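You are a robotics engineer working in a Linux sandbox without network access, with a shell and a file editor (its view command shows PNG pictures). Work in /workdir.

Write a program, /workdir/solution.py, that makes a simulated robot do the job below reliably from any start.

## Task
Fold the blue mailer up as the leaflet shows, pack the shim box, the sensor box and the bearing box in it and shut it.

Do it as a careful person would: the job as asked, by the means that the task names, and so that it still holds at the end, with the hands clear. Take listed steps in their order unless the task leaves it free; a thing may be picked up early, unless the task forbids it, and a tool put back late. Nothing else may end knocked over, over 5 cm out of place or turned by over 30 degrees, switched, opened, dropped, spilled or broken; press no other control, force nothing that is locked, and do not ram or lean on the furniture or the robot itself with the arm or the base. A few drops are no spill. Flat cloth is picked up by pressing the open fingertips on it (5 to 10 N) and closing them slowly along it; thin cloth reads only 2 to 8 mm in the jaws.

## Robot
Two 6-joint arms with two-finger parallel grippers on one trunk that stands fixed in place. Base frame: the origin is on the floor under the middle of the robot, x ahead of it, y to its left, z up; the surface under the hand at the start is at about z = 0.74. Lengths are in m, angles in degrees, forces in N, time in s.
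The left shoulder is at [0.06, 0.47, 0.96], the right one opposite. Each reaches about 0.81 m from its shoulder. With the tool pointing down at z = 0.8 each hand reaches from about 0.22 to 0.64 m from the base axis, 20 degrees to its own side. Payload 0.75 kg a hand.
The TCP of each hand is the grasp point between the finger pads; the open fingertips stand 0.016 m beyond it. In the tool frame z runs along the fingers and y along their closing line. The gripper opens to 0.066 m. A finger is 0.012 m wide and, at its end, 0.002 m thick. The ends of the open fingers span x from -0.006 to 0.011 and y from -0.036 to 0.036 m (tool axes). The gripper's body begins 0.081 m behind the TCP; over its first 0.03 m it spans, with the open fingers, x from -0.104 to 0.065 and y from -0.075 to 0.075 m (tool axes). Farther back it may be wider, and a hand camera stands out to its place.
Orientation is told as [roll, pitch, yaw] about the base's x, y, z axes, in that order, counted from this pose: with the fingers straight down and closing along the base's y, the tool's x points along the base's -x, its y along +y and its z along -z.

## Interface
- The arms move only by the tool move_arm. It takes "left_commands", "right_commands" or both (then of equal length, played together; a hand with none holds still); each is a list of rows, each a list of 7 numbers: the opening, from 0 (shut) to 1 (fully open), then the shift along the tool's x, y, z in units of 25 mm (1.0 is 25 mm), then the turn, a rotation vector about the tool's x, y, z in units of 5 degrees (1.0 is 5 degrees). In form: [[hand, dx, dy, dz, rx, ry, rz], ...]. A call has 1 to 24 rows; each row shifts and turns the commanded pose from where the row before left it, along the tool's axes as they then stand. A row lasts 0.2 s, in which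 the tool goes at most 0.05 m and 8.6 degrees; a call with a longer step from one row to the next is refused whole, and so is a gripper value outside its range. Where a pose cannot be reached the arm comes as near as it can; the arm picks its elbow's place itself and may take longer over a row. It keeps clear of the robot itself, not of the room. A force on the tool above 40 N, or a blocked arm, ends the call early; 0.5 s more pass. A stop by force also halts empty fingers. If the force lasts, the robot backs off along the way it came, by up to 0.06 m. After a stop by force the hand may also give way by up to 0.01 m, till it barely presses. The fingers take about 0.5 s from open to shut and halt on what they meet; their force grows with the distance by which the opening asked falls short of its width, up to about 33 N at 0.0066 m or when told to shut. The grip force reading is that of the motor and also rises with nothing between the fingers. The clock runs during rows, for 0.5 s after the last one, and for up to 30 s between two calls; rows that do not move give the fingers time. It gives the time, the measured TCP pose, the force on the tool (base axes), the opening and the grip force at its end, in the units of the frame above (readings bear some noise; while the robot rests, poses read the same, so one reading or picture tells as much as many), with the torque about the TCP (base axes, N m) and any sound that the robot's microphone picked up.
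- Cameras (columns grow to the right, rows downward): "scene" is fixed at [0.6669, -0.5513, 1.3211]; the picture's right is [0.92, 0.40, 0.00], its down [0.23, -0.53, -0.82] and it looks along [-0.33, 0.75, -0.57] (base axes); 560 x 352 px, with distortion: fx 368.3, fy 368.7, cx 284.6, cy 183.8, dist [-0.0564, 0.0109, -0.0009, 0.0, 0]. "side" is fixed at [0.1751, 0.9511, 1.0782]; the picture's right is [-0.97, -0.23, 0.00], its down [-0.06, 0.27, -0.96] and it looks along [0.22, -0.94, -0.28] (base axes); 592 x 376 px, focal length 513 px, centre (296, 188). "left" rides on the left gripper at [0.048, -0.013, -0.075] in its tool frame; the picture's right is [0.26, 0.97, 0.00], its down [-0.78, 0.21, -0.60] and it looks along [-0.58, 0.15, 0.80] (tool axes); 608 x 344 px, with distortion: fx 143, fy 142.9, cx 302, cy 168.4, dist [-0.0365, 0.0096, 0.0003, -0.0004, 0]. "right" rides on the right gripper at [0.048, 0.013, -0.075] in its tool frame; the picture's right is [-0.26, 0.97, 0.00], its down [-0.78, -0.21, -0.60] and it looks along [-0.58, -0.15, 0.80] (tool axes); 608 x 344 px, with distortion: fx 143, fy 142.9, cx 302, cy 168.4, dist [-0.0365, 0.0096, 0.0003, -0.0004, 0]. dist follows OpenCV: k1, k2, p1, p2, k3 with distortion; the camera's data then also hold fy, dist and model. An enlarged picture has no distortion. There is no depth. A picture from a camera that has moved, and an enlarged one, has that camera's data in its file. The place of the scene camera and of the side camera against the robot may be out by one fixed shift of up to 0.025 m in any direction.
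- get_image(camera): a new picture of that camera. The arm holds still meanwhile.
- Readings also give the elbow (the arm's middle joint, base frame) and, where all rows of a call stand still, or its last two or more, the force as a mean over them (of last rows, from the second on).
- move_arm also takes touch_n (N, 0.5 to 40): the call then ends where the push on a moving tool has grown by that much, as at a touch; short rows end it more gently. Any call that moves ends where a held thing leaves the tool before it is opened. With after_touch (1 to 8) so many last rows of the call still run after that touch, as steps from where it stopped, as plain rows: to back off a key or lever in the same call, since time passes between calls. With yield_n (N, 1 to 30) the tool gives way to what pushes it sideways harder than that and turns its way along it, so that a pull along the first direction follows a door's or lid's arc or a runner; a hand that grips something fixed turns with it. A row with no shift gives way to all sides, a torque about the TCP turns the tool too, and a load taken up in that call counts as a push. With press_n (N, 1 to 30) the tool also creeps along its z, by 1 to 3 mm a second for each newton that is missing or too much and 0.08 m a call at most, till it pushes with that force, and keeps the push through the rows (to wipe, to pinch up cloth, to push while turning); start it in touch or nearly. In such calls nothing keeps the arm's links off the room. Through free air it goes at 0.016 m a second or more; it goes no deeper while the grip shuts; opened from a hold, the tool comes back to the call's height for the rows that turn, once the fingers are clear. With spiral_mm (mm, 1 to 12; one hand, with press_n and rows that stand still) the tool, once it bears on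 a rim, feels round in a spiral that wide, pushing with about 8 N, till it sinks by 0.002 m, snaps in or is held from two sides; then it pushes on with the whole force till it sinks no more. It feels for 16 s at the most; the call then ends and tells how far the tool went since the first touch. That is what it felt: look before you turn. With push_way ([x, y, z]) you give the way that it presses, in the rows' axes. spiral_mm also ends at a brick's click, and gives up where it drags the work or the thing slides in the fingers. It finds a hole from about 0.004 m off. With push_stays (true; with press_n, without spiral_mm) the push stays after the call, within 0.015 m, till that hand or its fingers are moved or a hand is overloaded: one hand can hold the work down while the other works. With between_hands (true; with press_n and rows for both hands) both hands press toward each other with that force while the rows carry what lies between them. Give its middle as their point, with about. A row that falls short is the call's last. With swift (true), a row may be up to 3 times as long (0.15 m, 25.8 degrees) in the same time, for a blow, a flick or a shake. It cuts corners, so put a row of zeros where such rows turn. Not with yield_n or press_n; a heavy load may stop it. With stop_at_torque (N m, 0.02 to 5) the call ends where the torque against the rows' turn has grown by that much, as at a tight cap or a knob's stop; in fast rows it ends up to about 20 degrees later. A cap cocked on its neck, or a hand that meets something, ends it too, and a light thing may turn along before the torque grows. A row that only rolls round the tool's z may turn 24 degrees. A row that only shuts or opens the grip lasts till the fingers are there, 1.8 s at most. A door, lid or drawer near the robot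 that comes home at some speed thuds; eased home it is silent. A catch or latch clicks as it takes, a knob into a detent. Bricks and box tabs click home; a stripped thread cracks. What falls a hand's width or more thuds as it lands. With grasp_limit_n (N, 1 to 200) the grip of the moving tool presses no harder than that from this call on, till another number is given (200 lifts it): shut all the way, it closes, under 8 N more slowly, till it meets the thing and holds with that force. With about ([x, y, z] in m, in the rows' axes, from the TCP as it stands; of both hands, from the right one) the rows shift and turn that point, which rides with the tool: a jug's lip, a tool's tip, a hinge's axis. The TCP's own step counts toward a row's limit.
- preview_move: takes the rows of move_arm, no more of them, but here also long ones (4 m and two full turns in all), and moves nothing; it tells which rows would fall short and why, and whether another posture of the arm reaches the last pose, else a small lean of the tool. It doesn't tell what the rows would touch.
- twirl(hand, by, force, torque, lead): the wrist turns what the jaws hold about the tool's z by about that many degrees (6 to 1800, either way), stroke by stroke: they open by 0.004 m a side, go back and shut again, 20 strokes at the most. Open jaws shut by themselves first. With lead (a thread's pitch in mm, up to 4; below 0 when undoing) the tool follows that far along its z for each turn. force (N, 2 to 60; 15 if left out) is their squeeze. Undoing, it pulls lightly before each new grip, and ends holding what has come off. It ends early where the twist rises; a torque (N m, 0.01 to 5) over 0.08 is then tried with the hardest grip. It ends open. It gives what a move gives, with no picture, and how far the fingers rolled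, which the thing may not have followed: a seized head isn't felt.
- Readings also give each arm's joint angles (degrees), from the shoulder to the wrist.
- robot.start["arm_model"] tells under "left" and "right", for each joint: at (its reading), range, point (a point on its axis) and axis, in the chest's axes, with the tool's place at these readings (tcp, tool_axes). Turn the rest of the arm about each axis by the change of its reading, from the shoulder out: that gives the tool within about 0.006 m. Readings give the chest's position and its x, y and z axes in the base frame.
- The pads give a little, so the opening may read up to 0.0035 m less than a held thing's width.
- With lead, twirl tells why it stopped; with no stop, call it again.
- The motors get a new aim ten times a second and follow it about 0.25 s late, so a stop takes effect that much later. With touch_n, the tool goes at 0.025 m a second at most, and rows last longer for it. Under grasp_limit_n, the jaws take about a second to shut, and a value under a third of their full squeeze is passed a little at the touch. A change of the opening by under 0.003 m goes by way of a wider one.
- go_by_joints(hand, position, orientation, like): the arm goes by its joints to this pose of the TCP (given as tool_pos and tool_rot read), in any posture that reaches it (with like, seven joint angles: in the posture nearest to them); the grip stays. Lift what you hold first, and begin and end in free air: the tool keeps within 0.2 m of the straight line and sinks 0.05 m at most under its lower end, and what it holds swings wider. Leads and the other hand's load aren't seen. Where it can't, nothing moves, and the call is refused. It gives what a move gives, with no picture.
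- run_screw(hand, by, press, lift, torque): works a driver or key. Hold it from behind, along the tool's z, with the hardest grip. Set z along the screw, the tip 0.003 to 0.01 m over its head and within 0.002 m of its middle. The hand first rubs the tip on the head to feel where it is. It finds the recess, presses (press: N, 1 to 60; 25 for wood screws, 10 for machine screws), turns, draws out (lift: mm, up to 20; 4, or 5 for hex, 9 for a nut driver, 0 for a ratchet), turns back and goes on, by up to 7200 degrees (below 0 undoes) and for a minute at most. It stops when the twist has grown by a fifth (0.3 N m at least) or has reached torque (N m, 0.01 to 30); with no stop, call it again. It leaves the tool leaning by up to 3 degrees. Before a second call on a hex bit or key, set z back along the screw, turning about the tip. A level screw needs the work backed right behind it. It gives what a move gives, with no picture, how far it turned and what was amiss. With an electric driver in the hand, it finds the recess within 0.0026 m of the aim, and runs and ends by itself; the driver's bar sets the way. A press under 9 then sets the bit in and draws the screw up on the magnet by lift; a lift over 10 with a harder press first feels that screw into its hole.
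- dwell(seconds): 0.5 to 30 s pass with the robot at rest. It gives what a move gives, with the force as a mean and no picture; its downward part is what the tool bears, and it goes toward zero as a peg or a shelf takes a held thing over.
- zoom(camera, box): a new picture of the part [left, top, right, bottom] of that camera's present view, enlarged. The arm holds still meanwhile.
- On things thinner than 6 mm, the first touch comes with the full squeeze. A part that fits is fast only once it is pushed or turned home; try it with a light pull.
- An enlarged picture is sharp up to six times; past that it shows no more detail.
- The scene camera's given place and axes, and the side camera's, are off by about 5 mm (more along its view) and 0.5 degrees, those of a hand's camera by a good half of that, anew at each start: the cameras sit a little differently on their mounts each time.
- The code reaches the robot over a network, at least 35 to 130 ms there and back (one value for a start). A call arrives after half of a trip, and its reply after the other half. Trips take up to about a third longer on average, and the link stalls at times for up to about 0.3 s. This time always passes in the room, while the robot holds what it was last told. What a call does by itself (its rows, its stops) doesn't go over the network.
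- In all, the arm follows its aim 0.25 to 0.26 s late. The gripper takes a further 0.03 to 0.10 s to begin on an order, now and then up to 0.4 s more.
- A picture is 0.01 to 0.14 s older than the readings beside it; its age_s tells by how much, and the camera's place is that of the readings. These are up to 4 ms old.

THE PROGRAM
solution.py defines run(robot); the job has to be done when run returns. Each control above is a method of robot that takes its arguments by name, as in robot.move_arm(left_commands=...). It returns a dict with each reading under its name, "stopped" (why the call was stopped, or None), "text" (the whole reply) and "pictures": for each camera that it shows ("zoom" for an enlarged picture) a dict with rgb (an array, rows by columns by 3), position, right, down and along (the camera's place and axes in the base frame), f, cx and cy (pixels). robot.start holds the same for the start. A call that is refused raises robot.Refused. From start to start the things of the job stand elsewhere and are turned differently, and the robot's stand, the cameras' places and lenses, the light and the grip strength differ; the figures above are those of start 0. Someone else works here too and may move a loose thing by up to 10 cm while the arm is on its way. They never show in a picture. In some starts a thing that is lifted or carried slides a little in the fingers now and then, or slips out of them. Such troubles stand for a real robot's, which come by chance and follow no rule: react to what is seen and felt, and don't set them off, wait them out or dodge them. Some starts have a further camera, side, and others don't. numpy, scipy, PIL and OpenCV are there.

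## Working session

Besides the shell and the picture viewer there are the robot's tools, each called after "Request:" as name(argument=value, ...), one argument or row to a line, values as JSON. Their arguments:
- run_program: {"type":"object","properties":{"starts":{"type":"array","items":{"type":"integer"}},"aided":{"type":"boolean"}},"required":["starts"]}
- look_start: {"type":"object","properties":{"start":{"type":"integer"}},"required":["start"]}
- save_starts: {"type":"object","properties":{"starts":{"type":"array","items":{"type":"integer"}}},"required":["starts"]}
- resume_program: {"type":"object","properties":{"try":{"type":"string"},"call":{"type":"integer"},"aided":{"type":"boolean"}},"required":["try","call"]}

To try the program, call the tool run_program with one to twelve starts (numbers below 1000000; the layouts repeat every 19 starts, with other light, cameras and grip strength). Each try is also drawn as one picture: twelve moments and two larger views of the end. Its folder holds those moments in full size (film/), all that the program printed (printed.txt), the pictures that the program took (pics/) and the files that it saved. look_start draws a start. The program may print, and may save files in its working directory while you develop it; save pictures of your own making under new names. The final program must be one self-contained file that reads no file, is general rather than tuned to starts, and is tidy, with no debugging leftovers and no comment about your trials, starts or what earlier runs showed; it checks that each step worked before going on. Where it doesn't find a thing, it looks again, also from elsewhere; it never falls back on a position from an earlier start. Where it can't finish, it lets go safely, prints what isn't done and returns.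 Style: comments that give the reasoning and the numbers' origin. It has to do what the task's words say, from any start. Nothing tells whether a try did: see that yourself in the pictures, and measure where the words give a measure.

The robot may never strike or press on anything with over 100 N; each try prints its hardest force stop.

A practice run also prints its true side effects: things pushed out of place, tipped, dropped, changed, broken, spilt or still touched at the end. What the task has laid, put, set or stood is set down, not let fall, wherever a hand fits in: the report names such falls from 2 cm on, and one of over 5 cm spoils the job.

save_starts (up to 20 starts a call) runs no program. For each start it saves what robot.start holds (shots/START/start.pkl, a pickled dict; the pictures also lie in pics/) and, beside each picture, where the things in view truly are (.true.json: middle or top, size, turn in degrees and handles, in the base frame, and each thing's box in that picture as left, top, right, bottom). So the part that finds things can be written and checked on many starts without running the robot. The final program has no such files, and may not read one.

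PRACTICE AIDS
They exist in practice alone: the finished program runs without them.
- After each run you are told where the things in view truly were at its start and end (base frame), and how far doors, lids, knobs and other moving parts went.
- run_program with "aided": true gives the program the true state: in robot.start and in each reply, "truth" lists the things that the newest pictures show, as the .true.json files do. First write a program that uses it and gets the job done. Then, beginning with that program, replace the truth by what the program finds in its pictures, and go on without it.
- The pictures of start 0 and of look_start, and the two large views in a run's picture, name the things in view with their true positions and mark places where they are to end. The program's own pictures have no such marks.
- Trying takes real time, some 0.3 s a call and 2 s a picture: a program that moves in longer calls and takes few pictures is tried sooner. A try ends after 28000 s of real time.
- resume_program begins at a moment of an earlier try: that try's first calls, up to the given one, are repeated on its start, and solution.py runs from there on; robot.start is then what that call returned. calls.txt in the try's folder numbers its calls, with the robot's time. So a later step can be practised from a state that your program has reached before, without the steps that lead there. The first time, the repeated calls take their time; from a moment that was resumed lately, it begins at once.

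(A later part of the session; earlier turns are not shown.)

View /workdir/dev/ends_091.png

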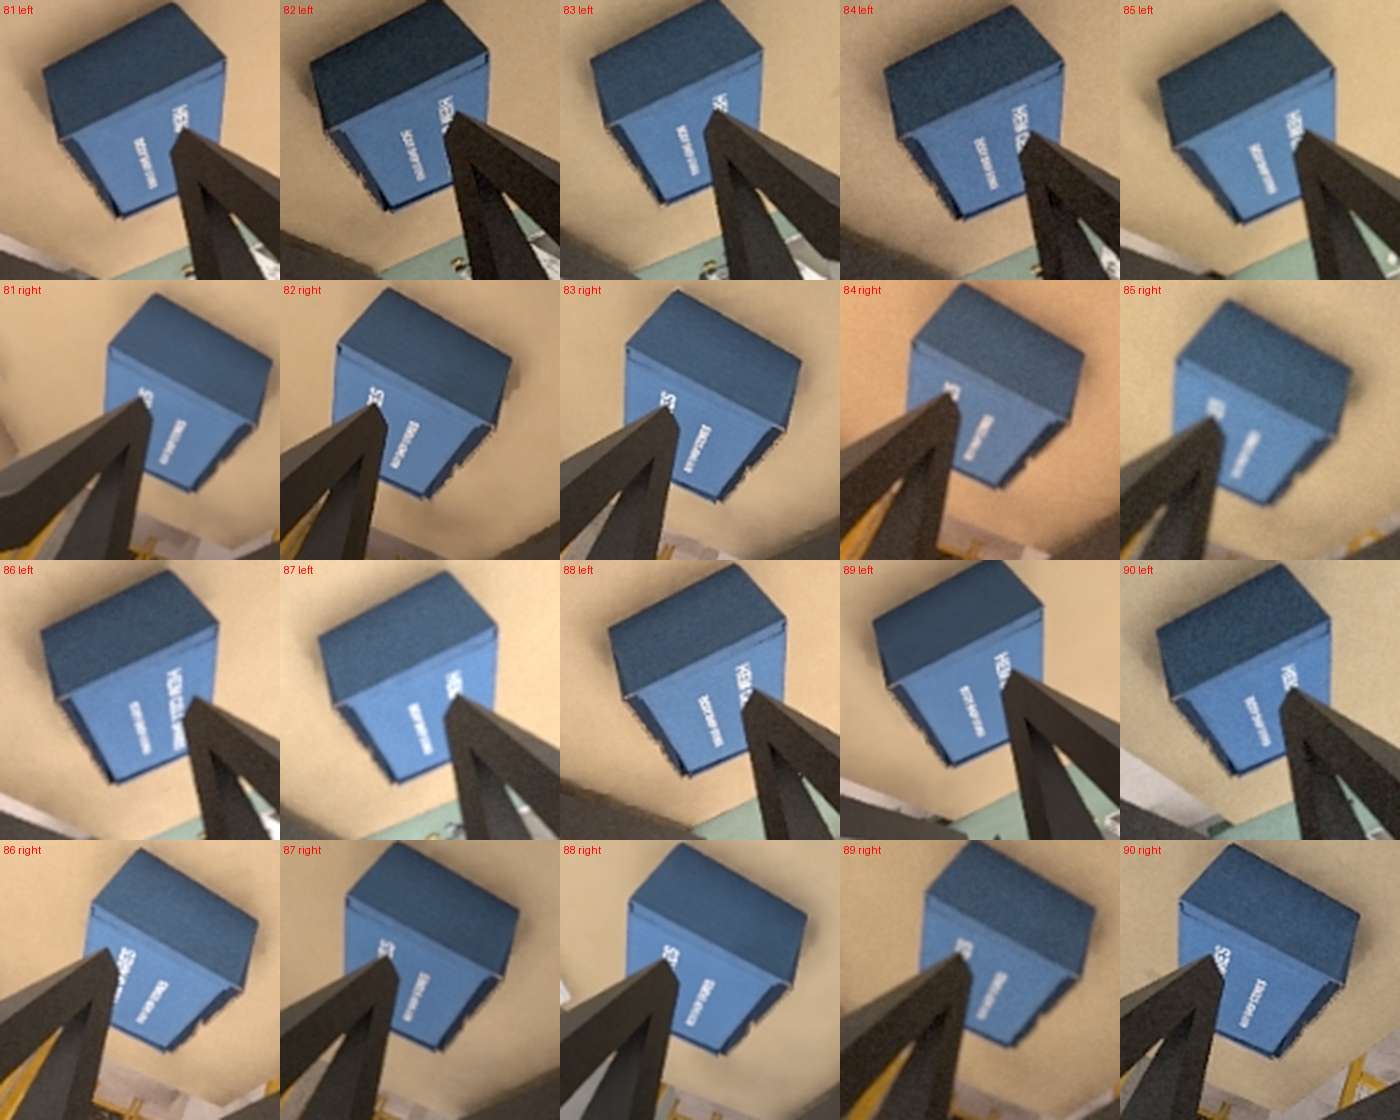

